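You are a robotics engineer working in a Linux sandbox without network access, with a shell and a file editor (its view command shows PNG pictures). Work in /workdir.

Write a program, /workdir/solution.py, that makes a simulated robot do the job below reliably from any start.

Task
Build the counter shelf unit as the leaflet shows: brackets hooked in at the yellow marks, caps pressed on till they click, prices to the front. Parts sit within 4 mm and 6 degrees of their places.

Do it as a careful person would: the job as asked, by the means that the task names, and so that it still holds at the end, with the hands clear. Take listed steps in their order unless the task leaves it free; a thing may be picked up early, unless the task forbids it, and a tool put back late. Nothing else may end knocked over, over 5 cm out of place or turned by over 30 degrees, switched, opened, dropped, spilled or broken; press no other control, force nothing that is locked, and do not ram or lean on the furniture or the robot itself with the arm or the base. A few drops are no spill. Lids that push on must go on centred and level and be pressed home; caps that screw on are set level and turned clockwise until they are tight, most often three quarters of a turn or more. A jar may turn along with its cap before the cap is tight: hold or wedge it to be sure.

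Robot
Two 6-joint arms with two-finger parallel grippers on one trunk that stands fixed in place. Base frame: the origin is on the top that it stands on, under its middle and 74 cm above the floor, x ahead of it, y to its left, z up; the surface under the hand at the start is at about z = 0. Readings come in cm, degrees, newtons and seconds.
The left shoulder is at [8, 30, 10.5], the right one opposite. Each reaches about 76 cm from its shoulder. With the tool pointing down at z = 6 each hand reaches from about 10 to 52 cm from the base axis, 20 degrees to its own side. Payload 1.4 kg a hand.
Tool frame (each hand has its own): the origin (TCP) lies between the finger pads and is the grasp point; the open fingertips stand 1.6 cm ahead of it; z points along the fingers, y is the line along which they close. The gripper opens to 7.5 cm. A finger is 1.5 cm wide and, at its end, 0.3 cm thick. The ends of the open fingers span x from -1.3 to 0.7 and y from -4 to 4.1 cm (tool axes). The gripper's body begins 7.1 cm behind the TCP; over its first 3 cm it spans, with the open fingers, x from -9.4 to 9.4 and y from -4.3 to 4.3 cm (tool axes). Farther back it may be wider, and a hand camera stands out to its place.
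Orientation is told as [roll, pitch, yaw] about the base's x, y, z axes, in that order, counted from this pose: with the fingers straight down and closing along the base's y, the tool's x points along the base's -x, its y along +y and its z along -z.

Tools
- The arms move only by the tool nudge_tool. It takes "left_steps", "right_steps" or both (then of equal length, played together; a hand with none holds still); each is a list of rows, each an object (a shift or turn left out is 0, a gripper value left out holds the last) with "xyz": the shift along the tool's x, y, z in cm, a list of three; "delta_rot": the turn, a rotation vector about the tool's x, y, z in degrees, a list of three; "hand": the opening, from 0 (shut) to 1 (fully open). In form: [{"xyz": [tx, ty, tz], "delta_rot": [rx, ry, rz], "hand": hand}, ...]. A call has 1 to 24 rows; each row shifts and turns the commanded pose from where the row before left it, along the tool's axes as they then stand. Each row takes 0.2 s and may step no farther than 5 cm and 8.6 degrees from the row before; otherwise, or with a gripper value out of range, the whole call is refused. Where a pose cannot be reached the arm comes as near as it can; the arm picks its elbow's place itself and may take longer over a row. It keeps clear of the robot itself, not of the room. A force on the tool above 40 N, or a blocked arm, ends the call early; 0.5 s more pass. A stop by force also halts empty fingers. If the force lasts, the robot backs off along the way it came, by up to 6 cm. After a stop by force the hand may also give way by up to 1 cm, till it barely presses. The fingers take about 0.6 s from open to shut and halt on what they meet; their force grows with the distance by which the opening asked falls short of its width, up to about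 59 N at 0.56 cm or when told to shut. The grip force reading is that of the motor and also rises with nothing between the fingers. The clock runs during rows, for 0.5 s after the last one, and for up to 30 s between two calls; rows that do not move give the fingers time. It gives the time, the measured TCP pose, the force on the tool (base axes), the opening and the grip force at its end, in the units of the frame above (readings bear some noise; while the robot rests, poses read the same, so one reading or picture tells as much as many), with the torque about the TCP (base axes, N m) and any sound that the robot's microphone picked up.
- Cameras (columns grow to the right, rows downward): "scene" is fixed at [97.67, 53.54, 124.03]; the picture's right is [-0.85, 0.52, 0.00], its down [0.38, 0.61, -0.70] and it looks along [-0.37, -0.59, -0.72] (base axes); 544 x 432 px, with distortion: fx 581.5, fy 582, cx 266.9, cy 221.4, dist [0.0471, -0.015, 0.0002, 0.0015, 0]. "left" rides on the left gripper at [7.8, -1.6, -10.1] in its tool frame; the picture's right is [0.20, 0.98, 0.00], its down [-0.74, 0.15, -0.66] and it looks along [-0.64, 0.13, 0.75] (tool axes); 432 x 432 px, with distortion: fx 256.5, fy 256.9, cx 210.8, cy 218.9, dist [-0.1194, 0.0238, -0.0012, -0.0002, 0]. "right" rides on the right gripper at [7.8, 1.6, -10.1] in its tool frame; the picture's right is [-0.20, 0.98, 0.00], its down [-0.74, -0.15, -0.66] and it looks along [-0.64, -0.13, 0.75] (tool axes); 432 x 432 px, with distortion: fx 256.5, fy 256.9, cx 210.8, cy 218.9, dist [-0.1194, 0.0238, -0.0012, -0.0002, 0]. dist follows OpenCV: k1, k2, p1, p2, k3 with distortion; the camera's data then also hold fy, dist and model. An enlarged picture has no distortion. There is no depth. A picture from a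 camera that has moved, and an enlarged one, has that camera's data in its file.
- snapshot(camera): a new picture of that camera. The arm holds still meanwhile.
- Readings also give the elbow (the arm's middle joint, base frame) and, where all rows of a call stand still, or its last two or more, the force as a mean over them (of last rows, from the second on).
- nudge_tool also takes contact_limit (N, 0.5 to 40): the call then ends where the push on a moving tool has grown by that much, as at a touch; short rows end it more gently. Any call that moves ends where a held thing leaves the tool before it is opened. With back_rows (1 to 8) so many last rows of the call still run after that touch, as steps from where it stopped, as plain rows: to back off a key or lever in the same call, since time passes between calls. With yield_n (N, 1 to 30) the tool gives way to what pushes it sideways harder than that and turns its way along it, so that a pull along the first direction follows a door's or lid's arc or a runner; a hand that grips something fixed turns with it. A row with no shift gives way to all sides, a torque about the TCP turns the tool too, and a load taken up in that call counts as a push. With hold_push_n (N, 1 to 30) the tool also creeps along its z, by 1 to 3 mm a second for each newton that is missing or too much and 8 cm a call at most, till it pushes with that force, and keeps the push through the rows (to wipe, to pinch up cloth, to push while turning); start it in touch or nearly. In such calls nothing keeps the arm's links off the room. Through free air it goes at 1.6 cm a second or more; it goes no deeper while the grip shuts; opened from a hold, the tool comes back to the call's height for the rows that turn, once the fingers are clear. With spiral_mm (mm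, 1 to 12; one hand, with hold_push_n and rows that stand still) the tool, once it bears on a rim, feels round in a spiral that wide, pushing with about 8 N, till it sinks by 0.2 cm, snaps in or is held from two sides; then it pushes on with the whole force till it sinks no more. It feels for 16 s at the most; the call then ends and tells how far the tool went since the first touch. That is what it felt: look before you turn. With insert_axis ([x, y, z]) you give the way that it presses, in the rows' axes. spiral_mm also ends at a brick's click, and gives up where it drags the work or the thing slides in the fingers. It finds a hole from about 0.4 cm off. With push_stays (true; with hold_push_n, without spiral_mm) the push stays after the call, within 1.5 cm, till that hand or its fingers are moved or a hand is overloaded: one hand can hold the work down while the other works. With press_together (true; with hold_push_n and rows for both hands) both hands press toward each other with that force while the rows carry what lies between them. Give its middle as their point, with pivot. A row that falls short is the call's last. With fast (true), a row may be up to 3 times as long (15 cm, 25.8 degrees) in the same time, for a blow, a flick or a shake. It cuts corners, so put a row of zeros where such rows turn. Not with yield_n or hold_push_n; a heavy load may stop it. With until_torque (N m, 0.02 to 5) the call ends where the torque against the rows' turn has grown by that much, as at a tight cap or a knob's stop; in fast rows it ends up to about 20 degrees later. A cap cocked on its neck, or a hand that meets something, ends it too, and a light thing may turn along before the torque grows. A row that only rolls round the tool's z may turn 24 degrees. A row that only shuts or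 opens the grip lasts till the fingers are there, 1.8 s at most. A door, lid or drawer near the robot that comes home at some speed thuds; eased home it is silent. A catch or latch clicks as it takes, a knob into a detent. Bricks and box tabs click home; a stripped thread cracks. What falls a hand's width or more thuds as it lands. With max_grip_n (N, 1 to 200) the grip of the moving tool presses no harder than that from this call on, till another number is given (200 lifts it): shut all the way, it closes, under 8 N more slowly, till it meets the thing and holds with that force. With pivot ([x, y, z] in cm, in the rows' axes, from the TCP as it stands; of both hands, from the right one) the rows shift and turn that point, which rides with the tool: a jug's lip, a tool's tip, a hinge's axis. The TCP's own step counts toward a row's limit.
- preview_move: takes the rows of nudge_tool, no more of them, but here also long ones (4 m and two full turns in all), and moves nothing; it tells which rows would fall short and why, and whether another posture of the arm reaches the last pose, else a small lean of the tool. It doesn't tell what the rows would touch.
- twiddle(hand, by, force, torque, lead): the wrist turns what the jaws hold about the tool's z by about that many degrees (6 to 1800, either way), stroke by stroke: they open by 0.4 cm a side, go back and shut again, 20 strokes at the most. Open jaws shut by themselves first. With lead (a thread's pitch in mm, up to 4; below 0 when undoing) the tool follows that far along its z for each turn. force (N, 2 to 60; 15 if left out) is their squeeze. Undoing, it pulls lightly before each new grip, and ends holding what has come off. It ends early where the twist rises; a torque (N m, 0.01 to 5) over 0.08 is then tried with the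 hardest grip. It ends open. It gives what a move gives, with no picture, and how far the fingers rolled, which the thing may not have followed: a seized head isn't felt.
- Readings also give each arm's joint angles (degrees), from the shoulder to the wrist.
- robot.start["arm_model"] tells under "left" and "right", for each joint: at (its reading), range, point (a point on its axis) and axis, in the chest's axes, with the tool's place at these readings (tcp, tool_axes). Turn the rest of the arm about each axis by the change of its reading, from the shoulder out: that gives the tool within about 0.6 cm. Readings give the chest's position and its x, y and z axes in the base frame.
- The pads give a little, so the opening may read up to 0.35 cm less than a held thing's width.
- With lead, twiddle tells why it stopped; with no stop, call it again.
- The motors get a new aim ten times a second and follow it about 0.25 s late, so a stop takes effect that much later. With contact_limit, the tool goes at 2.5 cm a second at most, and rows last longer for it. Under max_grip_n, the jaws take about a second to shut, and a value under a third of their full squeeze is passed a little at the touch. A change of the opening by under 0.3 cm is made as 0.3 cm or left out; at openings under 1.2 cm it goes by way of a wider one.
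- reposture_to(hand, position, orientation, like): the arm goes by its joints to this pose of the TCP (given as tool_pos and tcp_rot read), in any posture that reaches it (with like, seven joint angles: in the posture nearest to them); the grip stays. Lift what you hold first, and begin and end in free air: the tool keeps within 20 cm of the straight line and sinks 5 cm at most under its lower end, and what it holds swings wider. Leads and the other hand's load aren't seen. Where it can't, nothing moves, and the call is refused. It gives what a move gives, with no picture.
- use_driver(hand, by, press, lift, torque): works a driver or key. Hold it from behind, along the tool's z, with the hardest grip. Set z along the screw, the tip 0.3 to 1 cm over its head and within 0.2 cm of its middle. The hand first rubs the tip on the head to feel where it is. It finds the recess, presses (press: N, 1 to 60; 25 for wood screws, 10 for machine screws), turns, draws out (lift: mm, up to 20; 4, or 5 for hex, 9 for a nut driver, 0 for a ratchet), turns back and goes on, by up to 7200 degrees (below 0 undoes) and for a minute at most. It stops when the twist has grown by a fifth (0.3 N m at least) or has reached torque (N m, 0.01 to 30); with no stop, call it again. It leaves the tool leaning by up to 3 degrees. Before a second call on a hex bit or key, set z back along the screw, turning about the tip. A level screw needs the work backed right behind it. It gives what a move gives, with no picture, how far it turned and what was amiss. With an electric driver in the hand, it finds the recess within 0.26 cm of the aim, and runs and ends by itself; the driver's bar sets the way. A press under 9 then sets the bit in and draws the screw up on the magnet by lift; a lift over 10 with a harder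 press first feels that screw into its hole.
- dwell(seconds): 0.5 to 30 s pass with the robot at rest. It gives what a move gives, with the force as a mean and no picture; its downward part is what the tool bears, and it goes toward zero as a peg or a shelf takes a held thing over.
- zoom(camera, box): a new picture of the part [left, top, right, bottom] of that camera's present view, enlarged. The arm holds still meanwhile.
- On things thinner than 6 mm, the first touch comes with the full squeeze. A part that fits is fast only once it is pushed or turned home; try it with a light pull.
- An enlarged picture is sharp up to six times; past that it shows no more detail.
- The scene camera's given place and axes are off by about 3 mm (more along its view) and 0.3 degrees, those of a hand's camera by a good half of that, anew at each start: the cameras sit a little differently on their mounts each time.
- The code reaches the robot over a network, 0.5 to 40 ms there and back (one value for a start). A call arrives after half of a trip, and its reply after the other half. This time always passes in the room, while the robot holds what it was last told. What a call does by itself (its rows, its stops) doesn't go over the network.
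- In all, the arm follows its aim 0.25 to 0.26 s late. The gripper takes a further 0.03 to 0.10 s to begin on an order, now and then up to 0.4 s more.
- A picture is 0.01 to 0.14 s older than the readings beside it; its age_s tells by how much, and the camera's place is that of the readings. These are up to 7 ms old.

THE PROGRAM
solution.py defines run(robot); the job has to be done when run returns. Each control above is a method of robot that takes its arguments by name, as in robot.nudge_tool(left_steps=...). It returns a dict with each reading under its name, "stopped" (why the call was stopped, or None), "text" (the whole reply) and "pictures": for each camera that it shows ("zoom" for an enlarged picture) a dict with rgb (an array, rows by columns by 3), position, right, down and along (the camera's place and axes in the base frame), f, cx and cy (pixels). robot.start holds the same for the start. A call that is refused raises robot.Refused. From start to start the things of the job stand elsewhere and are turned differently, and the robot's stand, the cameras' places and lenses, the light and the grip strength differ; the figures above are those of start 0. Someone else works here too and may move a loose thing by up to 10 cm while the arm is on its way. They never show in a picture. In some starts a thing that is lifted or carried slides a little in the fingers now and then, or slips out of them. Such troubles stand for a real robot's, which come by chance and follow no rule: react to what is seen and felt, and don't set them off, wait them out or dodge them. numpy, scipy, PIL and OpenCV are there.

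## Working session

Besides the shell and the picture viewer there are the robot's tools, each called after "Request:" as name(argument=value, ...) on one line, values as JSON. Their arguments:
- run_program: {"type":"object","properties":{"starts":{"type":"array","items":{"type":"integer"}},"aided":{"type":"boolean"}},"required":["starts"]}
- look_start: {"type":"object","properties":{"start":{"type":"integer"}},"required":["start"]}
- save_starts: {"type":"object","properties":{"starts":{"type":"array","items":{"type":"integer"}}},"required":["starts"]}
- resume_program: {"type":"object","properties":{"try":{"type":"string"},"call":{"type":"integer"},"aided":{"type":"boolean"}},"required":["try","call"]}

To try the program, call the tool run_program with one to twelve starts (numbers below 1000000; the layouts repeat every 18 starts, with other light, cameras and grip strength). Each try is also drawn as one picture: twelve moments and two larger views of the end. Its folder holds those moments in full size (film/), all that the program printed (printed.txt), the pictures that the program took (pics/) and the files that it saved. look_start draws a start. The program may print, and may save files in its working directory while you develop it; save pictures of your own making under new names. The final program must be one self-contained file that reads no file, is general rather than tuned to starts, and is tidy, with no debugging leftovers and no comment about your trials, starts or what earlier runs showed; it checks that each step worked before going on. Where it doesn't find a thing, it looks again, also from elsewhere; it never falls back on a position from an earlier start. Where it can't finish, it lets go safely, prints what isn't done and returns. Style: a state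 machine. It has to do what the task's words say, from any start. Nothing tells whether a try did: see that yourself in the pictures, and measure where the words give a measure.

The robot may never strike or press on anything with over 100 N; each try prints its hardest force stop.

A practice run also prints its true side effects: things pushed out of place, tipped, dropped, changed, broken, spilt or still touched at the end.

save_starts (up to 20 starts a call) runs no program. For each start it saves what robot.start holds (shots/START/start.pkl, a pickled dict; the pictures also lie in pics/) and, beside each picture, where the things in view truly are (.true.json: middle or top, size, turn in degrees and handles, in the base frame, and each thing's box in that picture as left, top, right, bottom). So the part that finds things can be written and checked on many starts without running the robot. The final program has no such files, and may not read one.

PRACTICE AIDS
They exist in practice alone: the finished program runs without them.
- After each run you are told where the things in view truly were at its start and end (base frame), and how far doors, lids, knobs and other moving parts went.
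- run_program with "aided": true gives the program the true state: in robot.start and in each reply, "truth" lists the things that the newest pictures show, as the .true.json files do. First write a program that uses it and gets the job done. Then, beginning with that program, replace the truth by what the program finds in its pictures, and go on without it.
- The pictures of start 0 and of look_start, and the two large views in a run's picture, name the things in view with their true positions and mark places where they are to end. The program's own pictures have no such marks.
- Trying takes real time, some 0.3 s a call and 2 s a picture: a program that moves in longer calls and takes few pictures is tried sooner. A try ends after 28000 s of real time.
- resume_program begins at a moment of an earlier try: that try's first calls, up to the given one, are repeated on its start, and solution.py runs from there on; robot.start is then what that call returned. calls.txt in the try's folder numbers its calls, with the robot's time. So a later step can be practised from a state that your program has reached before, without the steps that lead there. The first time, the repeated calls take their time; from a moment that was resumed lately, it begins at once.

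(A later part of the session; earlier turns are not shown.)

```bash
cd /workdir && cat src/70_grasp.py src/72_pass.py
```

```text
# ---------------------------------------------------------------- where the parts go and how to hold them

def hook_way(z):
    return [(3.0, 0, z + 0.9), (1.15, 0, z + 0.9), (1.3, 0, z)]


# In the leaflet's order: what bears each part, and its way in the bearers' axes: in free air, just entered, seated.
UPRIGHTS = ('upright 1', 'upright 2')
STEPS = {
    **{f'upright {k + 1}': (('base',), [(-6.2, y, 5.7), (-6.2, y, 3.2), (-6.2, y, 0.6)]) for k, y in enumerate((-11, 11))},
    **{f'panel {k + 1}': (UPRIGHTS, [(-0.76, 0, 26.6), (-0.76, 0, 24.4), (-0.76, 0, 4.48 + 7 * k)]) for k in range(3)},
    **{f'cap {k + 1}': ((UPRIGHTS[k],), [(0, 0, 27.5), (0, 0, 26.15), (0, 0, 26)]) for k in range(2)},
}
for tier, height in ((1, 10.26), (2, 22.26)):
    STEPS.update({f'bracket {2 * tier - 1 + k}': ((UPRIGHTS[k],), hook_way(height)) for k in range(2)})
    STEPS[f'shelf {tier}'] = (f'bracket {2 * tier - 1}', f'bracket {2 * tier}'), [(5.6, 0, 1.9), (5.35, 0, 0.1), (5.33, 0, 0)]
    STEPS[f'rail {tier}'] = (f'shelf {tier}',), [(4.98, 0, 5.6), (4.98, 0, 3.7), (4.98, 0, 3.35)]

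LIFT = {'upright': 6, 'panel': 7.5, 'cap': 3, 'bracket': 4, 'shelf': 4, 'rail': 4}
WIDTHS = {'base': (4.5, 27, 5), 'rack': (25, 5, 4), 'upright': (2.6, 2.8, 27), 'panel': (0.3, 20.4, 7), 'cap': (2.95, 2.95, 1.5),
          'bracket': (12, 0.3, 2.14), 'shelf': (0.25, 0.25, 0.25), 'rail': (0.92, 23.6, 2.6)}  # between the pads, along each axis
SYMMETRY = {'panel': (0, 180), 'cap': range(0, 360, 15)}


def way_of(world, name):
    """The poses that a part goes through to its seat, as its bearers now stand."""
    bearers, offsets = STEPS[name]
    poses = [world.pose(bearer) for bearer in bearers]
    if len(poses) == 1:
        return np.array([poses[0] @ at(*offset) for offset in offsets])
    ends = zip(carry(poses[0], offsets), carry(poses[1], offsets))
    return np.array([axes_pose((a + b) / 2, np.cross(unit(b - a), UP), unit(b - a), UP) for a, b in ends])


def sits_right(world, name, leeway=1.0):
    miss = unscrew(inv(way_of(world, name)[-1]) @ world.pose(name))
    return norm(miss[3:]) < 0.35 * leeway and norm(miss[:2 if name.startswith('cap') else 3]) < 5 * leeway


PAD = at(0.1, 0, 0.9)  # the middle of the pads, in the tool's axes


def pinches(points, yaws, tilts, roll=0):
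    return [(*point, roll, yaw, tilt) for point in points for yaw in yaws for tilt in tilts]


class Grasps:
    """Tool poses in a part's axes: the pads at a point, the fingers rolled about x, turned about z and then tilted."""

    def __init__(self, kind, best, rows):
        shape, rows = SHAPES[kind], np.array(rows, float)
        poses = turn(0, rows[:, 3]) @ turn(2, rows[:, 4]) @ turn(1, -rows[:, 5]) @ DOWN
        poses[:, :3, 3] = rows[:, :3]
        self.kind, self.turns, poses = kind, turn(2, np.array(SYMMETRY.get(kind, [0]))), poses @ inv(PAD)
        bodies = [hand_balls('right', self.opening(T))[:-2 * len(FINGER)] for T in poses]
        clear = [(shape.distance(carry(T, body[:, :3])) - body[:, 3]).min() > 0.5 for T, body in zip(poses, bodies)]
        self.poses, self.rows = poses[clear], rows[clear]
        self.flaw = 0.004 * norm(self.rows[:, :3] - best) ** 2 + 0.0005 * np.abs(self.rows[:, 5]) + 0.003 * self.rows[:, 3]

    def width(self, grasps):
        return np.array(WIDTHS[self.kind])[np.abs(grasps[..., :3, 1]).argmax(-1)]

    def opening(self, grasps):
        return np.clip(1.3 * self.width(grasps) + 0.8, 1.5, 7.5)

    def room(self, world, hand, name, way, poses=None):
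        """For each grasp, the room that the arm has along a way of the part, and the part's best turn about its own axis."""
        poses = self.poses if poses is None else poses
        gaps, openings = np.zeros((len(poses), len(self.turns))), self.opening(poses)
        for opening in set(openings):
            ways = np.array(way) @ self.turns[:, None] @ poses[openings == opening, None, None]
            gaps[openings == opening] = Space(world, hand, opening, [name], alone=True).room(ways)
        return gaps.max(1), self.turns[gaps.argmax(1)]


ALL_ROUND = range(-180, 180, 10)
GRASPS = {kind: Grasps(kind, *family) for kind, family in {
    'base': ((-6.24, 0, 3.7), pinches([(-6.24, y, 3.7) for y in (-11.5, -8, -4, 0, 4, 8, 11.5)], (90, 270), range(-60, 61, 10))),
    'rack': ((0, 8.17, 3.3), pinches([(x, 8.17, 3.3) for x in range(-9, 10, 3)], (0, 180), range(-30, 31, 15))),
    'upright': ((0, 0, 12), pinches([(0, 0, z) for z in (10, 14, 18, 22)], (0, 90, 180, 270), range(-110, 111, 10))),
    'panel': ((0, 0, 5.7), pinches([(0, y, 5.7) for y in np.r_[-7.5:-5.5:0.25, -5:9]], (270,), range(-60, 71, 5))),
    'cap': ((0, 0, 1), pinches([(0, 0, 1.0)], (0,), range(-45, 61, 5))),
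    'bracket': ((5, 0, -2), pinches([(x, 0, -0.8) for x in (2.5, 4, 6, 7, 8, 9, 10)] + [(2.5, 0, -2.5), (4, 0, -2.5), (5.3, 0, -2.4),
                                    (6.5, 0, -2), (2, 0, -4.2)], (0, 180), ALL_ROUND) + pinches([(10.7, 0, -0.47)], (0, 180), ALL_ROUND, 90)),
    'shelf': ((4.98, 0, 1.4), pinches([(4.98, y, 1.4) for y in range(-8, 9, 2)], (90, 270), range(-50, 66, 5))),
    'rail': ((0, 0, 0), pinches([(0, y, -0.2) for y in range(-8, 9, 2)], (90, 270), range(-50, 66, 5))),
}.items()}


def room_to_fit(world, hand, name, poses=None):
    start, entered, seat = way_of(world, name)
    way = [start] + [between(seat, entered, share) for share in np.arange(0, 1, 8 / norm((seat - entered)[:3, 3]))]
    return GRASPS[kind_of(name)].room(world, hand, name, way, poses)


def room_to_pick(world, hand, name, poses=None):
    T = world.pose(name)
    return GRASPS[kind_of(name)].room(world, hand, name, [T, at(z=LIFT[kind_of(name)]) @ T], poses)


# ---------------------------------------------------------------- passing a part from hand to hand

PASSING_COST = 0.3


def cramp(room):
    """The cost of working with so little room."""
    return np.where(room > 0.1, np.exp(-2 * np.maximum(room, 0)), np.inf)


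def passing_costs(grasps, hand, own, others):
    """The cost of passing a part from each of this hand's grasps to each of the other hand's."""
    mine, theirs = ([place_balls({0: hand_balls(h, grasps.opening(T))}, [T]) for T in poses]
                    for h, poses in ((hand, own), (OTHER[hand], others)))
    centres, radii = map(np.concatenate, zip(*mine))
    gaps = [((cdist(centres, balls[0]) - balls[1]).min(1) - radii).reshape(len(own), -1).min(1) for balls in theirs]
    return cramp(np.array(gaps).T - 0.3) + PASSING_COST


class Outlook:
    """For each hand and grasp, the cost of bringing a part to its seat with up to two passes between the hands."""

    def __init__(self, world, name, breadth):
        self.grasps = GRASPS[kind_of(name)]
        self.costs = {hand: cramp(room_to_fit(world, hand, name)[0]) + self.grasps.flaw for hand in SIDE}
        for _ in range(2):
            self.costs = {hand: np.minimum(costs, self.passes(hand, self.grasps.poses, breadth)[1].min(1) + self.grasps.flaw)
                          for hand, costs in self.costs.items()}

    def passes(self, hand, own, count):
        """The other hand's best grasps, and the cost of going on by them from each of these."""
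        best = np.argsort(self.costs[OTHER[hand]] + RNG.uniform(0, 0.3, len(self.grasps.poses)))[:count]
        turns = self.grasps.turns[:2]
        others = np.concatenate(turns[:, None] @ self.grasps.poses[best])
        return others, passing_costs(self.grasps, hand, own, others) + np.tile(self.costs[OTHER[hand]][best], len(turns))


def meeting_pose(world, name, grasp):
    """A pose of the held part, in free air, at which the other hand can take it by that grasp, or None."""
    giver, grasps, count = world.parent[name], GRASPS[kind_of(name)], 40000
    poses, middles = random_turns(count), RNG.uniform((20, -25, 14), (50, 25, 50), (count, 3))
    poses[:, :3, 3] = middles - poses[:, :3, :3] @ shape_of(name).middle
    holds = {giver: inv(world.value[name]), OTHER[giver]: grasp}
    ways = {hand: poses[:, None] @ np.array([T, T @ at(z=-5)]) for hand, T in holds.items()}
    postures = {hand: world.arm(hand).posture(way) for hand, way in ways.items()}
    ease = np.min([joint_margin(q).min(1) for q in postures.values()], 0)
    best = np.argsort(0.2 * middles[:, 2] - np.minimum(ease, 20))[:200]
    room = np.min([Space(world, hand, grasps.opening(holds[hand]), [name] * (hand != giver), alone=True).room(way[best], 4)
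                   for hand, way in ways.items()], 0)
    for k in best[room > max(room.max() - 1, 1.5)]:
        (a, a_radii), (b, b_radii) = (
            place_balls(arm_balls(hand, grasps.opening(holds[hand])), world.arm(hand).links(q[k, 0])) for hand, q in postures.items())
        both = a_radii[:, None] + b_radii
        if (cdist(a, b) - both - 1.5 * (both > 5)).min() > 0.3:
            return poses[k]
    return None
```

```bash
cd /workdir && cat src/78_eyes.py src/45_search.py src/40_vision.py
```

```text
# ---------------------------------------------------------------- finding and measuring things

REST = {'right': np.array([-15, -20, 80, 60, 0, 0.0]), 'left': np.array([40, -20, 80, 60, 0, 0.0])}
SURROUNDINGS = ('leaflet', 'pole', 'mount', 'clutter', 'wall')
STANCE = {'cap': (0.45, spread(0.2, 0, 0.4, 0.15))}  # height and doubt of loose parts


def corners_of(world, names):
    return np.concatenate([carry(world.pose(name), shape_of(name).bounds) for name in names])


def around(points, margin):
    return (np.reshape(points, (-1, 1, 3)) + box(*[(-margin, margin)] * 3)).reshape(-1, 3)


class Eyes(Rig):
    """What the cameras can tell of a thing."""

    def kit(self):
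        return [name for name in self.world.things() if kind_of(name) not in SURROUNDINGS]

    def lies_loose(self, name):
        return name in STEPS and self.world.parent[name] is None

    def rest(self, hand):
        if np.abs(self.world.posture(hand) - REST[hand]).max() > 6:
            self.travel(hand, REST[hand])

    def doubt_arm(self, hand, size):
        self.world.loosen(hand + ' zeros', 0.7 * size * ZEROS_SPREAD)
        self.world.loosen(hand + ' play', 2 * size * PLAY)

    def doubt_all(self, size):
        """Doubt where the scene's camera and all that it has measured stand to the arms."""
        names = [name for name in self.world.things() if self.world.parent[name] is None and name in ['leaflet'] + self.kit()]
        self.world.loosen_together(names + ['scene camera'], size * spread(0, 0.6, 1.0, 0))

    def align(self, view):
        """Fit a view to the kit. For a hand's camera, that tells where the arm truly is."""
        hand = view.camera.split()[0]
        doubts = (self.doubt_arm, [(hand, size) for size in (0, 0.3, 1)], 0.75) if hand in SIDE else ()
        return self.kit() and recognise(self.world, [view], self.kit(), (), *doubts)

    def look(self, name, cameras, points=None, size=1.0):
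        """Measure a thing anew, with those around it. It may have slid on its seat, or slid or swung between the pads."""
        world, holder = self.world, self.world.parent[name]
        points = around(corners_of(world, [name]), 1.5) if points is None else points
        views = [self.zoom(camera, points) for camera in cameras]
        others = [other for other in self.kit() if other != name]
        for other in others:
            world.loosen(other, spread(0, 0.05, 0.015, 0) * (world.parent[other] is None))

        def doubt(own, arms=0, shoved=0, slip=np.eye(4)):
            for hand in SIDE.keys() & cameras:
                self.doubt_arm(hand, arms)
            for other in self.kit():
                world.loosen(other, shoved * spread(0, 2, 0.6, 0) * (world.parent[other] is None))
            if holder in SIDE:
                world.value[name] = slip @ world.value[name]
                world.loosen(name, own * np.array([0.5, 2, 0.5, 0.2, 0.02, 0.2]), world.pose(holder) @ PAD)
            else:
                world.loosen(name, own * spread(0.3, 0.5, 0.15, 0.12 if self.lies_loose(name) else 0.03))

        slips = [at(*-length * unit(world.pose(holder)[2, :3] * (1, 0, 1))) for length in (1, 2, 3)]
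        slips += [PAD @ turn(1, sign * swing) @ inv(PAD) for swing in range(12, 97, 12) for sign in (-1, 1)]
        rounds = [(size,), (3.5,), (size, 0.3), (size, 0, 1)], [(3, 0, 0, slip) for slip in slips if holder in SIDE]
        if not any(recognise(world, views, [name], others, doubt, guesses) for guesses in rounds):
            raise Trouble(f'the {name} is not where it was thought to be')

    def watch(self, hand, points, way):
        """Bring a hand's camera to where it adds most to the other cameras' sight of some points, clear of the other tool's way."""
        trial, busy = copy.deepcopy(self.world), OTHER[hand]
        options = postures_to_see(trial, hand, points.mean(0), (14, 36), 2)
        gaps = np.full(len(options), 3.0)

        def suppose(arm, q):
            trial.joints[arm] = q - trial.give(arm, q)

        def sight(camera):
            T, lens = trial.pose(camera + ' camera'), self.lens[camera]
            rays = unit(points - T[:3, 3])
            seen = ~trial.hidden(T[:3, 3], points) & lens.shows(lens.pixels(carry(inv(T), points)), 20)
            return seen[:, None, None] * (np.eye(3) - rays[:, :, None] * rays[:, None])

        def haze(q):
            suppose(hand, q)
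            return np.trace(inv(known + sight(hand)).sum(0))

        for T in way[::-1]:
            suppose(busy, trial.arm(busy).posture(T))
            gaps = np.minimum(gaps, Space(trial, hand).clearance(options, 3))
        known = 0.15 * np.eye(3) + 0.5 * (sight('scene') + sight(busy))
        for q in sorted(options[gaps > max(gaps.max() - 0.5, 1.2)][:100], key=haze)[:3]:
            with contextlib.suppress(Trouble):
                self.travel(hand, q)
                break

    def search(self, camera, members, middle, span):
        """Search one camera's view for the first of the members, on which the others ride, and take up the best match."""
        name, best = next(iter(members)), (0, None)
        height, doubt = STANCE.get(kind_of(name), (0, spread(0, 2, 0.5, 0)))
        wide = self.zoom(camera, middle + box((-span, span), (-span, span), (0,)))
        self.align(wide)
        options = likely_poses(self.world, wide, members, [at(z=height)], middle, span, 7)
        for score, T in options:
            if score < max(0.35, 0.75 * options[0][0] * bool(best[1])):
                break
            close = self.zoom(camera, around(np.concatenate([carry(T @ home, shape_of(part).bounds) for part, home in members.items()]), 2))
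            trial = copy.deepcopy(self.world)
            for part, home in members.items():
                trial.put(part, home, spread(0.7, 0.3, 0.05, 0.02), name)
            trial.put(name, T, doubt * (1 if self.kit() else 2.5))
            share = fit(trial, [close], members)[0]
            merit = share + score / 5 + (standing_out(trial, close, name) if name in STEPS else 0)
            apart = all(norm((trial.pose(name) - trial.pose(other))[:3, 3]) > 2 for other in self.kit() if kind_of(other) == kind_of(name))
            if apart and share > (0.6 if name == 'leaflet' else 0.7) and merit > best[0]:
                best = merit, trial
        if best[1]:
            vars(self.world).update(vars(best[1]))
        return best[1] is not None

    def find(self, members, middle, span, tries=4):
        """Search with the scene's camera and, if that fails, with the nearer hand's from several sides."""
        hand = 'left' if middle[1] > 0 else 'right'
        for k in range(tries):
            if k:
                options = postures_to_see(self.world, hand, middle, (35, 60), floor=32)
                self.travel(hand, options[RNG.integers(len(options))])
            if any(self.search(camera, members, middle, span) for camera in ['scene'] + [hand] * bool(k)):
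                return True
        return False

    def find_kit(self):
        """Find whatever is not known yet. The table beyond the rack may bear other things, so the arms keep high there."""
        world, camera = self.world, self.world.pose('scene camera')
        everywhere = camera[:3, 3] - camera[:3, 2] * camera[2, 3] / camera[2, 2], 55
        for name in ('rack', 'base', 'tray', 'board', 'cap 1', 'cap 2', 'leaflet'):
            members = {name: np.eye(4), **{part: T for part, (holder, T) in HOMES.items() if holder == name}}
            region = (carry(world.pose('tray'), (5, 5, 0)), 20) if name.startswith('cap') else everywhere
            if name not in world.value and not self.find(members, *region) and name != 'leaflet':
                raise Trouble(f'the {name} cannot be found')
        world.put('clutter', at(*world.pose('rack')[:2, 3] + (0, 35)), np.zeros(6))

    def find_again(self, name, tries):
        """Search round a thing's last place. If it is not found, what was known of it stands."""
        world, T = self.world, self.world.pose(name)
        members = {part: inv(T) @ world.pose(part) for part in [name] + world.riders(name)}
        known = {part: world.value.pop(part) for part in members}
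        try:
            return self.find(members, T[:3, 3], 14, tries)
        finally:
            world.value = {**known, **world.value}

    def take_stock(self):
        """Check that the things on the table are where they were, and find again those that are not."""
        world = self.world
        view = self.zoom('scene', corners_of(world, self.kit()))
        for name in [name for name in self.kit() if world.parent[name] is None]:
            outline = Outline(world, view, [name] + world.riders(name), 3)
            if len(outline.points) > 10:
                places, weights = view.steps_across(outline.pixels, outline.normals, 3)
                if ((weights * (np.abs(places) < 1.2)).max(1) > 0.15).mean() < 0.55:
                    self.find_again(name, 1)


# ---------------------------------------------------------------- searching a picture for a thing

def unexplained(world, view, width):
    """A mask of the view, without the arms and without the edges of known things."""
    mask = np.ones(view.rgb.shape[:2], np.float32)
    spots = [(pixel, width) for pixel in Outline(world, view, world.things(), 3).pixels]
    for hand in SIDE:
        centres, radii = world.balls(hand)
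        centres = carry(inv(world.pose(view.camera)), centres)
        spots += [(view.pixels(c), view.focal[0] * r / c[2]) for c, r in zip(centres, radii) if c[2] > r + 4]
    for pixel, radius in spots:
        cv2.circle(mask, tuple(pixel.round().astype(int).tolist()), int(radius + 0.5), 0, -1)
    return mask


def edge_field(view, mask, pixels):
    """For a grid on a level plane, the edge through each cell: a complex number with twice the angle of its normal."""
    image = view.colours(pixels)
    slope = cv2.Sobel(image, cv2.CV_32F, 0, 1, scale=1 / 8) + 1j * cv2.Sobel(image, cv2.CV_32F, 1, 0, scale=1 / 8)
    square = (slope ** 2).sum(2)
    a, b, power = (cv2.GaussianBlur(v, (0, 0), 1.0) for v in (square.real, square.imag, (np.abs(slope) ** 2).sum(2)))
    free = cv2.remap(mask, *np.moveaxis(pixels.astype(np.float32), 2, 0), cv2.INTER_LINEAR)
    return (free * (a + 1j * b) / (cv2.dilate(power, None) + (3 * view.grain + 0.03 * image.mean(2)) ** 2)).astype(np.complex64)


def level_edges(shapes, eye, spacing):
    """Points along the level edges that the eye sees of some shapes, and the edges' directions as complex numbers."""
    rows = []
    for shape, T in shapes:
        tangents = shape.tangents @ T[:3, :3].T
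        keep = shape.facing(carry(inv(T), eye)) & (np.abs(tangents[:, 2]) < 0.9) & (shape.rank % int(spacing / Shape.STEP) == 0)
        rows.append(np.c_[carry(T, shape.points[keep]), carry(T, (shape.points + 0.02 * shape.outward)[keep]), tangents[keep]])
    rows = np.concatenate(rows)
    for shape, T in shapes:
        rows = rows[~shape.hides(carry(inv(T), eye), carry(inv(T), rows[:, 3:6]))]
    points, tangents = rows[:, :3], rows[:, 6:]
    run = unit(tangents - (points - eye) * tangents[:, 2:] / (points - eye)[:, 2:])
    return points, run[:, 0] + 1j * run[:, 1]


def likely_poses(world, view, members, rests, middle, span, count=5):
    """Scores and poses for a thing, with the members that ride on it, in one of its resting poses within the span of a point."""
    name, camera = next(iter(members)), world.pose(view.camera)
    size = norm(shape_of(name).high - shape_of(name).low)
    cell = np.clip(size / 100, 0.12, 0.4)
    rim, cells = int((size + 8) / cell), int(span / cell)
    line = cell * np.arange(-cells - rim, cells + rim + 1)
    grid = box(middle[0] + line, middle[1] + line, (0,)).reshape(len(line), len(line), 3)
    mask = unexplained(world, view, 0.3 * view.focal[0] / norm(camera[:3, 3] - middle) + 1)
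    places = grid[rim:rim + 2 * cells + 1:2, rim:rim + 2 * cells + 1:2]
    in_reach = (np.min([norm(places - arm.foot[:3, 3]) for arm in RECKONED.values()], 0) < 78) & (places[..., 0] > -5)
    fields, found = {}, []
    widest = 30 if name == 'leaflet' else 180  # the leaflet faces away from the wall
    for rest, yaw in itertools.product(rests, np.arange(-widest, widest, np.clip(90 / size, 2, 30))):
        T = turn(2, yaw) @ rest
        shapes = [(shape_of(part), T @ home) for part, home in members.items()]
        points, runs = level_edges(shapes, camera[:3, 3] - (*middle[:2], 0), 4 * cell)
        ways = (np.real((runs * np.exp(-1j * np.radians(yaw))) ** 2) > -0.9).astype(int)
        scores, counts = np.zeros((2, cells + 1, cells + 1), np.complex64), np.bincount(ways, minlength=2) + 2
        for (i, j, k), run, way in zip(np.round(points / cell).astype(int) + (rim, rim, 0), runs, ways):
            if k not in fields:
                fields[k] = edge_field(view, mask, view.pixels(carry(inv(camera), grid + k * cell * UP)))
            scores[way] -= fields[k][i:i + 2 * cells + 1:2, j:j + 2 * cells + 1:2] * np.complex64(run ** -2)
        score = np.float32(scores.real.sum(0) / counts.sum() + (scores.real / counts[:, None, None]).min(0)) * in_reach
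        peaks = np.argwhere((score == cv2.dilate(score, np.ones((9, 9)))) & (score > 0.7 * score.max()))
        found += [(score[tuple(peak)], at(*places[tuple(peak)]) @ T) for peak in peaks]
    poses, marks = [], shape_of(name).middle if name.startswith('cap') else shape_of(name).bounds
    for score, T in sorted(found, key=lambda item: -item[0]):
        if len(poses) < count and all(np.max(norm(carry(T, marks) - carry(other, marks))) > 2.5 for _, other in poses):
            poses.append((score, T))
    return poses


def standing_out(world, view, name):
    """How cleanly a thing's silhouette parts its own colour from that of the ground, up to 1."""
    camera = inv(world.pose(name)) @ world.pose(view.camera)
    colours = view.image[::3, ::3]
    pixels = 3 * box(*map(range, colours.shape[:2]), (0,))[:, 1::-1]
    far = carry(camera, 500 * np.c_[(pixels - view.centre) / view.focal, np.ones(len(pixels))])
    mask = shape_of(name).hides(camera[:3, 3], far).reshape(colours.shape[:2]).astype(np.uint8)
    brush = np.ones([int(0.4 * view.focal[0] / norm(camera[:3, 3])) * 2 + 3] * 2, np.uint8)
    inner, outer = colours[mask > cv2.erode(mask, brush)], colours[mask < cv2.dilate(mask, brush)]
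    if not len(inner) or not len(outer):
        return 0.0
    own, ground = np.median(colours[mask > 0], 0), np.median(outer, 0)
    return np.mean(norm(inner - own) < norm(inner - ground)) - np.mean(norm(outer - own) < norm(outer - ground))


# ---------------------------------------------------------------- fitting shapes to pictures

class View:
    """A picture, with the lens that took it."""

    def __init__(self, camera, picture):
        self.camera, self.rgb = camera, picture['rgb']
        self.image = cv2.GaussianBlur(self.rgb.astype(np.float32), (0, 0), 0.7)
        self.size = np.array(self.rgb.shape[1::-1])
        self.focal = np.array([picture['f'], picture.get('fy', picture['f'])])
        self.centre = np.array([picture['cx'], picture['cy']])
        self.dist = np.zeros(5) if picture.get('dist') is None else np.array(picture['dist'])
        smooth = cv2.blur(self.image, (1, 7))
        self.grain = max(np.median(norm(smooth[:, 2:] - smooth[:, :-2])) / 2, 0.15)

    def pixels(self, points):
        """Pixels of points in the camera's axes; far outside the picture for what lies out of sight."""
        flat = points[..., :2] / np.maximum(points[..., 2:], 1e-3)
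        x, y = np.moveaxis(flat.clip(-3, 3), -1, 0)
        k1, k2, p1, p2, k3 = self.dist
        r = x * x + y * y
        scale = np.where(r < 1.6 * norm(self.size / 2 / self.focal) ** 2, 1 + r * (k1 + r * (k2 + r * k3)), 1)
        return np.stack([x * scale + 2 * p1 * x * y + p2 * (r + 2 * x * x),
                         y * scale + 2 * p2 * x * y + p1 * (r + 2 * y * y)], -1) * self.focal + self.centre

    def shows(self, pixels, rim=4):
        return ((pixels > rim) & (pixels < self.size - 1 - rim)).all(-1)

    def colours(self, pixels):
        pixels = pixels.astype(np.float32)
        return cv2.remap(self.image, pixels[..., 0], pixels[..., 1], cv2.INTER_LINEAR, borderMode=cv2.BORDER_REPLICATE)

    def steps_across(self, pixels, normals, reach):
        """The clearest steps of colour along each normal: their offsets in pixels and their weights."""
        offsets = np.arange(-reach - 2, reach + 3)
        line = pixels[:, None] + offsets[:, None] * normals[:, None]
        along = (normals[:, ::-1] * (1, -1))[:, None]
        profile = np.mean([self.colours(line + t * along) for t in (-3, -1.5, 0, 1.5, 3)], axis=0)
        slope = norm(profile[:, 2:] - profile[:, :-2]) / 2
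        before, here, after = slope[:, :-2], slope[:, 1:-1], slope[:, 2:]
        strength = np.maximum(here - 2.5 * self.grain, 0) * ((here > before) & (here >= after))
        weights = strength / (strength + 2 * self.grain + 0.01 * profile[:, 2:-2].mean(2))
        places = offsets[2:-2] + (0.5 * (after - before) / np.maximum(2 * here - before - after, 1e-6)).clip(-1, 1)
        best = np.argsort(-weights, axis=1)[:, :min(2 + reach // 5, 8)]
        return np.take_along_axis(places, best, 1), np.take_along_axis(weights, best, 1)


class Outline:
    """The visible edge points of some things in a view, and how far each moves across its edge per unknown."""

    def __init__(self, world, view, names, spacing=6):
        camera, camera_twists = world.frame(view.camera)
        eye, back, rows, self.twists = camera[:3, 3], inv(camera), [], []
        for number, name in enumerate(names):
            shape, (T, twists) = shape_of(name), world.frame(name)
            k = np.flatnonzero(shape.facing(carry(inv(T), eye)))
            pixels = view.pixels(carry(back @ T, shape.points[k]))
            run = view.pixels(carry(back @ T, shape.points[k] + Shape.STEP * shape.tangents[k])) - pixels
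            stride = 2 ** np.round(np.log2(spacing / (norm(run) + 1e-3))).clip(0, 8)
            long_enough = (shape.inset[k] * norm(run) / Shape.STEP > 2) | name.startswith('cap')
            keep = view.shows(pixels) & (shape.rank[k] % stride == 0) & long_enough
            k = k[keep]
            rows.append(np.c_[carry(T, shape.points[k]), carry(T, shape.points[k] + 0.02 * shape.outward[k]), pixels[keep],
                              unit(run[keep])[:, ::-1] * (1, -1), np.full(len(k), number), shape.edge[k]])
            self.twists.append(twists - camera_twists)
        rows = np.concatenate(rows)
        rows = rows[~world.hidden(eye, rows[:, 3:6])]
        self.points, self.pixels, self.normals = rows[:, :3], rows[:, 6:8], rows[:, 8:10]
        self.owner, self.edge = rows[:, 10].astype(int), rows[:, 11].astype(int)
        self.pull = np.stack([((view.pixels(carry(back, self.points + 0.01 * e)) - self.pixels) * self.normals).sum(1) / 0.01
                              for e in np.eye(3)], 1)
        moments = np.c_[np.cross(self.points, self.pull), self.pull]
        self.slopes = np.concatenate([moments[self.owner == n] @ twists for n, twists in enumerate(self.twists)])
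        _, which, counts = np.unique(self.owner * 10000 + self.edge, return_inverse=True, return_counts=True)
        self.blur = np.hypot(1.0, 0.025 * norm(self.pull))
        self.variance = 0.3 ** 2 + (0.2 ** 2 + (0.015 * norm(self.pull)) ** 2) * np.maximum(counts[which] / 2, 1)
        self.say = np.zeros(len(rows))  # the few points on a long thing's ends count nearly as much as those on its sides
        for number in set(self.owner):
            normals = self.normals[self.owner == number]
            self.say[self.owner == number] = (normals @ inv(normals.T @ normals + (12 + 0.05 * len(normals)) * np.eye(2)) * normals).sum(1)


def fit(world, views, names, others=()):
    """Fit the edges of some things, and of others round them, to the views. Give both groups' shares of edges met."""
    before = dict(world.value)
    values, vectors = np.linalg.eigh(world.cov)
    root = vectors * np.sqrt(values.clip(0))
    state = np.zeros(len(root))
    for stage in range(3):
        outlines = [(view, Outline(world, view, [*names, *others], 6 if stage else 10)) for view in views]
        outlines = [(view, o) for view, o in outlines if len(o.points)]
        if sum(len(o.points) for _, o in outlines) < 8:
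            return np.zeros(2)
        slopes, blur, variance, say, owner = (np.concatenate([getattr(o, key) for _, o in outlines])
                                              for key in ('slopes', 'blur', 'variance', 'say', 'owner'))
        say = say[:, None] * np.c_[owner < len(names), owner >= len(names)]
        say /= say.sum(0) + 0.02
        slopes = slopes @ root
        values, basis = np.linalg.eigh(slopes.T @ (slopes / variance[:, None]))
        basis = basis[:, values >= min(0.01, values.max())]
        slopes = slopes @ basis
        doubt = np.percentile(norm(slopes), 80)
        reach = int(np.clip(3 * doubt + 3, 5, (90, 10, 5)[stage]))
        places, weights = map(np.concatenate, zip(*[view.steps_across(o.pixels, o.normals, reach) for view, o in outlines]))
        origin = basis.T @ state
        count = (32, 4, 1)[stage]
        steps = RNG.normal(size=(count, len(origin))) * (np.arange(count) > 3)[:, None]
        widths = reach / 3 * 0.5 ** (np.arange(count) % 4)
        for shrink in (1, 1, 0.7, 0.5, 0.35, 0.25, 0.15, 0.1, 0, 0, 0):
            width = np.maximum(widths[:, None] * shrink, blur)
            misses = places - (steps @ slopes.T)[..., None]
            nearness = weights * np.exp(-0.5 * (misses / width[..., None]) ** 2)
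            match = nearness.max(2)
            aims = places[np.arange(len(places)), nearness.argmax(2)]
            trust = match / (match + 0.25) / (variance * width / blur)
            info = (slopes.T * trust[:, None]) @ slopes + np.eye(len(origin))
            steps = np.linalg.solve(info, ((trust * aims) @ slopes - origin)[..., None])[..., 0]
        best = np.argmax(match @ say.sum(1) * min(len(places), 200) - 0.5 * ((steps + origin) ** 2).sum(1))
        state = state + basis @ steps[best]
        world.value = dict(before)
        world.shift(root @ state)
    gain = root @ basis
    world.cov = world.cov - gain @ (np.eye(len(origin)) - np.linalg.inv(info[best])) @ gain.T
    return (match[best] > 0.15) @ say


def recognise(world, views, names, others=(), doubt=lambda: None, guesses=((),), need=0.7):
    """Fit under one guess after the other, till the edges are met. A later guess must do clearly better to be taken."""
    before, best, record = (world.value, world.cov), None, 0.0
    for guess in guesses:
        world.value, world.cov = dict(before[0]), before[1].copy()
        doubt(*guess)
        own, rest = fit(world, views, names, others)
        if own >= need and own + rest > record + 0.05:
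            best, record = (world.value, world.cov), own + rest
            if own > 0.88 and not 0 < rest < 0.8:
                break
    world.value, world.cov = best or before
    return best is not None
```

```bash
cd /workdir && cat src/50_plan.py src/60_motion.py
```

```text
# ---------------------------------------------------------------- keeping clear

CORNERS = {1: 1.4, 2: 0.8, 3: 0.3}  # how far the links' corners stand out of their balls


def fill_with_balls(shape, T):
    """Balls that fill a shape in the pose T."""
    balls = []
    for low, high in shape.blocks:
        radius = (high - low).min() / 2
        rows = [np.linspace(a + radius, b - radius, int((b - a - 2 * radius) / 1.8 + 1.99)) for a, b in zip(low, high)]
        balls += [(*centre, radius) for centre in carry(T, box(*rows))]
    return np.array(balls)


class Space:
    """The room as one arm meets it, with what that hand carries. Alone, it meets only the other arm's shoulder."""

    def __init__(self, world, hand, opening=None, ignore=(), alone=False, floor=0):
        self.arm, self.floor = world.arm(hand), floor
        self.balls = arm_balls(hand, world.opening[hand] if opening is None else opening)
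        self.balls[6][:, 3] -= (1 - norm(self.balls[6][:, :3]) / 10).clip(0, 0.8)  # the fingertips need less room
        names = [name for name in world.things() if name not in ignore]
        load = [fill_with_balls(shape_of(name), world.value[name]) for name in names if world.parent[name] == hand]
        self.balls[6] = np.concatenate([self.balls[6]] + load)
        self.corners = np.concatenate([np.full(len(balls), CORNERS.get(link, 0)) for link, balls in self.balls.items()])
        self.things = [(shape_of(name), world.pose(name)) for name in names if world.parent[name] != hand]
        centres, radii = world.balls(OTHER[hand])
        self.other = (centres[:1], radii[:1] + 2) if alone else (centres, radii + (radii > 2))

    def gap(self, q, enough=2.5):
        """The least gap, up to enough, for each of the postures."""
        centres, radii = place_balls(self.balls, self.arm.links(np.atleast_2d(q)))
        upper, gripper = len(self.balls[1]), len(self.balls[6])
        own = norm(centres[:, :upper:2, None] - centres[:, None, -gripper:]) - radii[:upper:2, None] - radii[-gripper:]
        radii = radii + self.corners
        gaps = np.minimum(centres[..., 2] - radii - self.floor, enough)
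        lows, highs = np.moveaxis(centres, 2, 0) - radii - enough, np.moveaxis(centres, 2, 0) + radii + enough

        def close_to(points, margin=0):
            return np.nonzero(((lows < points.max(0)[:, None, None] + margin) & (highs > points.min(0)[:, None, None] - margin)).all(0))

        for shape, T in self.things:
            near = close_to(carry(T, shape.extent))
            if len(near[0]):
                gaps[near] = np.minimum(gaps[near], shape.distance(carry(inv(T), centres[near])) - radii[near[1]])
        near = close_to(self.other[0], self.other[1].max())
        if len(near[0]):
            gaps[near] = np.minimum(gaps[near], (cdist(centres[near], self.other[0]) - self.other[1]).min(1) - radii[near[1]])
        gaps[:, :upper] = 3 * gaps[:, :upper] + 1  # the upper arm strays least
        return np.minimum(gaps[:, 2:].min(1), own.min((1, 2)) - 0.5)

    def clearance(self, q, enough=2.5):
        """The same, where three degrees to a joint's limit count as a cm."""
        return np.minimum(self.gap(q, enough), joint_margin(q) / 3)

    def room(self, ways, enough=2.5):
        """The least clearance along each of the ways; a way is a row of tool poses."""
        q = self.arm.posture(ways)
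        gaps = np.minimum(joint_margin(q).min(-1) / 3, enough)
        for k in range(q.shape[-2]):
            live = gaps > 0
            if live.any():
                gaps[live] = np.minimum(gaps[live], self.clearance(q[live][:, k], enough))
        return gaps

    def route(self, start, goal, wanted):
        """Postures from start to goal with straight, clear ways between them, or None."""
        ends = np.array([start, goal])
        at_ends = self.clearance(ends) - 0.15

        def advance(a, b):
            way = np.linspace(a, b, int(np.abs(b - a).max() / 2) + 2)
            need = np.minimum((at_ends + 0.04 * np.abs(way[:, None] - ends).max(2)).min(1), wanted)
            for k in range(0, len(way), 16):
                blocked = np.flatnonzero(self.clearance(way[k:k + 16], wanted) < need[k:k + 16])
                if len(blocked):
                    return way[max(k + blocked[0] - 2, 0)], False
            return b, True

        if advance(start, goal)[1]:
            return [start, goal]
        trees = [[(start, None)], [(goal, None)]]
        for attempt in range(1200):
            aim = (ends[attempt // 2 % 2] + RNG.normal(size=6) * RNG.choice([10, 25, 50])).clip(LOW + 6, HIGH - 6)
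            for tree in trees[::1 if attempt % 2 else -1]:
                node = min(tree, key=lambda n: norm(n[0] - aim))
                aim, arrived = advance(node[0], aim)
                if not arrived and norm(aim - node[0]) < 1:
                    break
                tree.append((aim, node))
            if arrived:
                break
        else:
            return None
        path = []
        for node in (trees[1][-1][1], trees[0][-1]):
            while node:
                path.append(node[0])
                node = node[1]
            path.reverse()
        for _ in range(60):
            if len(path) < 3:
                break
            i, j = sorted(RNG.choice(len(path) - 1, 2, replace=False))
            a, b = (path[k] + RNG.random() * (path[k + 1] - path[k]) for k in (i, j))
            if advance(a, b)[1]:
                path[i + 1:j + 1] = [a, b]
        return path


def way_out(world, hand, T, length=5.0, towards=None):
    """The end of the clearest short way from the tool pose T, best of all one that leaves nothing between the fingers."""
    steps = RNG.normal(size=(160, 6)) * np.repeat([(0, 0, 0, 1, 0, 1), (0, 12, 0, 1, 0, 1), (0, 0, 0, 1, 0.4, 1), (6, 8, 6, 1, 0.5, 1)], 40, 0)
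    wish = -UP if towards is None else towards @ T[:3, :3]
    steps[0] = 0
    steps[:, 3:] = length * unit(steps[:, 3:] + wish)
    ways = np.array([[T @ screw(share * step) for share in np.linspace(0.1, 1, 8)] for step in steps])
    q = world.arm(hand).posture(ways)
    gaps, margins = Space(world, hand).gap(q.reshape(-1, 6)).reshape(len(q), -1), joint_margin(q)
    merits = gaps.min(1) + 0.5 * gaps.clip(None, 0.7).mean(1) + 0.3 * Space(world, hand, 0).gap(q[:, -1])
    merits += 0.5 * margins.clip(None, 1).mean(1) + 0.03 * margins[:, -1].clip(None, 6)
    return ways[np.argmax(merits + 0.1 * unit(steps[:, 3:]) @ wish - 0.005 * norm(steps[:, :3])), -1]


def postures_to_see(world, hand, target, distances, room=3.3, floor=0):
    """Free postures in which the hand's camera has the target in view between these distances."""
    count = 80000
    cameras = random_turns(count)
    seen = unit(RNG.uniform((-0.5, -0.55, 1), (0.5, -0.15, 1), (count, 3))) * RNG.uniform(*distances, (count, 1))
    cameras[:, :3, 3] = target - np.einsum('nij,nj->ni', cameras[:, :3, :3], seen)
    q = world.arm(hand).posture(cameras @ inv(HAND_CAMERA[hand]))
    q = q[np.argsort(-np.minimum(joint_margin(q), 100 - np.abs(q[:, 0])).clip(None, 12))[:600]]
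    gaps = Space(world, hand).clearance(q, 4) + np.minimum(world.arm(hand).tool(q)[:, 2, 3] - floor, 0)
    return q[gaps > min(gaps.max() - 0.7, room)]


# ---------------------------------------------------------------- moving and looking

FRICTION = np.array([0.2, 0.1, 0.1, 0.2, 0.3, 0.28])  # degrees that a joint trails its order
LOAD_FRICTION = np.array([0, 0.07, 0.075, 0.27, 0.1, 0])  # and more for each N m that it bears
COMPLIANCE = np.degrees(0.01 / np.array([80, 80, 80, 12, 12, 12]))  # degrees per N cm
MOST_STRAIN = 17  # a joint that is held back by much more than this counts as blocked
MOST_LAG = 3  # in free air a joint never stays this far behind
SHAKE = np.array([1, 1, -1, 1, -1, 1])


class Trouble(Exception):
    """A step did not go as it should."""


def read_joints(reply, hand):
    """The joint readings, sharpened by the finer reading of the tool's place."""
    j, s = reply[hand + '_joint angles'], -SIDE[hand]
    q = np.array([s * j[0], j[1], j[3], j[4], s * (j[5] - 90), s * j[6]])
    places = RECKONED[hand].tool(q + np.r_[np.zeros((1, 6)), np.eye(6)])[:, :3, 3]
    slopes = places[1:] - places[0]
    return q + slopes @ np.linalg.solve(slopes.T @ slopes + 0.1 * np.eye(3), reply[hand + '_tool_pos'] - places[0])


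def row_lengths(postures, hand):
    """The steps between postures, as shares of what one row may do."""
    steps = np.diff(RECKONED[hand].tool(postures), axis=0)
    turns = np.degrees(norm(steps[:, :3, :3].reshape(-1, 9)) / np.sqrt(2))
    return np.maximum.reduce([norm(steps[:, :3, 3]) / 4, turns / 8.4, np.abs(np.diff(postures, axis=0)).max(1) / 10])


def strained(arm, poses, force):
    """The postures to order, so that the tool in each of these poses pushes with that force."""
    q = arm.posture(poses)
    work = arm.tool(q[:, None] + np.r_[np.zeros((1, 6)), np.eye(6)])[..., :3, 3] @ force
    return q + COMPLIANCE * np.degrees(work[:, 1:] - work[:, :1])


def force_at(point, force):
    return np.r_[np.cross(point, force), force]


class Rig:
    """The robot's controls, in terms of joint angles, and the world's record of where the arms are."""

    def __init__(self, robot):
        self.world = world = World()
        self.robot, self.order, self.clicked = robot, {}, False
        self.sag, self.push = dict.fromkeys(SIDE, np.zeros(6)), dict.fromkeys(SIDE, np.zeros(6))
        scene = robot.start['pictures']['scene']
        world.put('scene camera', axes_pose(*(scene[k] for k in ('position', 'right', 'down', 'along'))), spread(0.3, 0.3, 0.3, 0.6))
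        self.lens = {camera: View(camera + ' camera', picture) for camera, picture in robot.start['pictures'].items()}
        for hand, arm in RECKONED.items():
            world.put(hand + ' foot', arm.foot, np.array([0.25, 1, 0, 1.2, 0.6, 0.4]))
            world.put(hand + ' zeros', np.zeros(6), ZEROS_SPREAD)
            world.put(hand + ' bend', BEND, BEND_SPREAD)
            world.put(hand + ' play', np.zeros(6), np.zeros(6))
            world.put(hand + ' camera', HAND_CAMERA[hand], spread(0.2, 0.2, 0.15, 0.25), hand)
            for x, z in ((40, 11), (25, 5), (35, 25)):  # an arm's readings are set true for the tool pointing down ahead of it
                world.joints[hand] = arm.posture(at(x, arm.foot[1, 3], z) @ DOWN)
                world.observe(hand, (x, arm.foot[1, 3], z), 0.12)
            world.loosen(hand + ' play', PLAY)
            world.joints[hand] = self.order[hand] = read_joints(robot.start, hand)
        self.take(robot.start)

    def take(self, reply):
        self.reply = reply
        for hand in SIDE:
            q = read_joints(reply, hand)
            self.world.fade(hand + ' play', np.exp(-np.abs(q - self.world.joints[hand]).max() / 25), PLAY)
            self.world.joints[hand], self.world.opening[hand] = q, reply[hand + '_opening']
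        return reply

    def call(self, control, **arguments):
        try:
            reply = getattr(self.robot, control)(**arguments)
        except self.robot.Refused as refusal:
            raise Trouble(f'{control} was refused: {refusal}') from refusal
        self.clicked |= any(line.startswith('heard') and ('snap' in line or 'click' in line) for line in reply['text'].splitlines())
        return reply

    def anchor(self, hand, q):
        """Order a posture close by outright, so that the rows after it count from a known pose."""
        T, s = RECKONED[hand].tool(q), -SIDE[hand]
        angles = Rotation.from_matrix((T @ DOWN)[:3, :3]).as_euler('xyz', degrees=True)
        like = np.array([s * q[0], q[1], 0, q[2], q[3], s * q[4] + 90, s * q[5]])
        with contextlib.suppress(Trouble):
            self.take(self.call('reposture_to', hand=hand, position=T[:3, 3].tolist(), orientation=angles.tolist(), like=like.tolist()))
            self.order[hand] = q

    def send(self, hand, rows):
        reply = self.take(self.call('nudge_tool', **{hand + '_steps': rows}))
        if reply['stopped'] or 'out of reach' in reply['text']:
            self.order[hand], self.push[hand] = self.world.joints[hand], np.zeros(6)
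            self.anchor(hand, self.world.joints[hand] + self.sag[hand])
            raise Trouble(f'the {hand} arm stopped: {reply["stopped"] or "out of reach"}')

    def play(self, hand, postures):
        """Order the postures, one row for each unless the step is too long for a row."""
        postures = np.vstack([self.order[hand], np.clip(postures, LOW + 0.3, HIGH - 0.3)])
        counts = row_lengths(postures, hand).astype(int) + 1
        postures = np.concatenate([np.linspace(a, b, n + 1)[1:] for a, b, n in zip(postures, postures[1:], counts)])
        for batch in np.array_split(postures, -(-len(postures) // 24)):
            poses = RECKONED[hand].tool(np.vstack([self.order[hand], batch]))
            steps = [unscrew(inv(a) @ b).tolist() for a, b in zip(poses, poses[1:])]
            self.order[hand] = batch[-1]
            self.send(hand, [{'delta_rot': step[:3], 'xyz': step[3:]} for step in steps])

    def follow(self, hand, rows, pushes, shake):
        """Take the arm through postures, one a row, each with its push (torque about the origin, force).

        Each joint is ordered ahead by its sag, its friction and its load; shaking keeps it from sticking.
        """
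        world, last, orders = self.world, self.world.joints[hand], []
        for q, push in zip(rows, pushes):
            poses = world.arm(hand).links(q)
            aim = q - world.give(hand, q - world.give(hand, q))
            friction = FRICTION + LOAD_FRICTION * np.abs(weight_torques(poses))
            for name in world.riders(hand):
                push = push + force_at(carry(poses[6] @ world.value[name], shape_of(name).middle), WEIGHTS[kind_of(name)] * UP)
            strain = COMPLIANCE * np.degrees(push @ joint_twists(poses))
            rest = aim + self.sag[hand] + strain / max(np.abs(strain).max() / MOST_STRAIN, 1)
            orders.append(rest + friction * (np.tanh((aim - last) / 0.04) + shake * SHAKE * (-1) ** len(orders)))
            last = aim
        self.push[hand] = pushes[-1]
        self.play(hand, orders + [orders[-1], rest])
        return last - world.joints[hand]

    def drive(self, hand, path, pace=0.9, space=None, push=np.zeros(6), shake=0.0):
        """Take the arm along a path of postures, slowly where the space is tight, building up a push on the way."""
        path = [self.world.posture(hand), *path]
        fine = np.concatenate([np.linspace(a, b, int(np.abs(b - a).max()) + 2) for a, b in zip(path, path[1:])])
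        if space:
            pace = pace * (space.clearance(fine[1:], 4) / 4).clip(0.2)
        count = np.r_[0, np.cumsum(row_lengths(fine, hand) / pace + 1e-9)]
        times = np.linspace(0, count[-1], int(count[-1]) + 2)[1:]
        rows = np.stack([np.interp(times, count, column) for column in fine.T], 1)
        lacking = np.maximum(1 - np.arange(1, len(rows) + 1) / min(len(rows), 4), 0)
        return self.follow(hand, rows, push - np.outer(lacking, push - self.push[hand]), shake)

    def glide(self, hand, T, pace=0.25, **options):
        """Move the tool straight to T."""
        path = self.world.arm(hand).posture(np.array([between(self.world.pose(hand), T, share) for share in np.linspace(0.1, 1, 10)]))
        if joint_margin(path).min() < -4:
            raise Trouble(f'the {hand} arm cannot reach')
        return self.drive(hand, path.clip(LOW, HIGH), pace, **options)

    def relax(self, hand):
        """Stop pushing."""
        if self.push[hand].any() or np.abs(self.order[hand] - self.world.joints[hand]).max() > MOST_LAG:
            self.glide(hand, self.world.pose(hand))

    def learn_sag(self, hand, lag, gain):
        """Take up how far the arm fell short in what should be free air."""
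        if np.abs(lag).max() > MOST_LAG:
            self.relax(hand)
            raise Trouble(f'something holds the {hand} arm back')
        self.sag[hand] = (self.sag[hand] + gain * lag.clip(-1, 1)).clip(-1.5, 1.5)

    def settle(self, hand, T, points=((0, 0, 0),), within=0.1):
        """In free air, bring the tool to T, till these points of it are that close to their places."""
        for gain in (0.7, 0.5, 0.4, 0.4, 0.3, 0.3):
            if norm(carry(T, points) - carry(self.world.pose(hand), points)).max() < within:
                break
            self.learn_sag(hand, self.glide(hand, T), gain)

    def travel(self, hand, q):
        """Go to the posture q round whatever is in the way."""
        space, start = Space(self.world, hand), self.world.posture(hand)
        path = space.route(start, q, 2.5) or space.route(start, q, 1.2) or space.route(start, q, 0.3)
        if not path:
            raise Trouble(f'the {hand} arm has no clear way')
        self.anchor(hand, self.order[hand])
        self.learn_sag(hand, self.drive(hand, path[1:], space=space), 0.7)

    def grip(self, hand, opening):
        if abs(opening - self.world.opening[hand]) > 0.25:
            self.send(hand, [{'hand': float(min(opening / 7.5, 1))}] * 3)

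    def snapshot(self, camera):
        return View(camera + ' camera', self.call('snapshot', camera=camera)['pictures'][camera])

    def zoom(self, camera, points, rim=10):
        """An enlarged view of the points."""
        lens = self.lens[camera]
        pixels = lens.pixels(carry(inv(self.world.pose(camera + ' camera')), points)).clip(0, lens.size)
        low, high = pixels.min(0) - rim, pixels.max(0) + rim
        half = lens.size / 2 * np.clip(((high - low) / lens.size).max(), 1 / 6, 0.99)
        middle = np.clip((low + high) / 2, half, lens.size - 1 - half)
        corners = [int(v) for v in np.r_[middle - half, middle + half]]
        return View(camera + ' camera', self.call('zoom', camera=camera, box=corners)['pictures']['zoom'])
```

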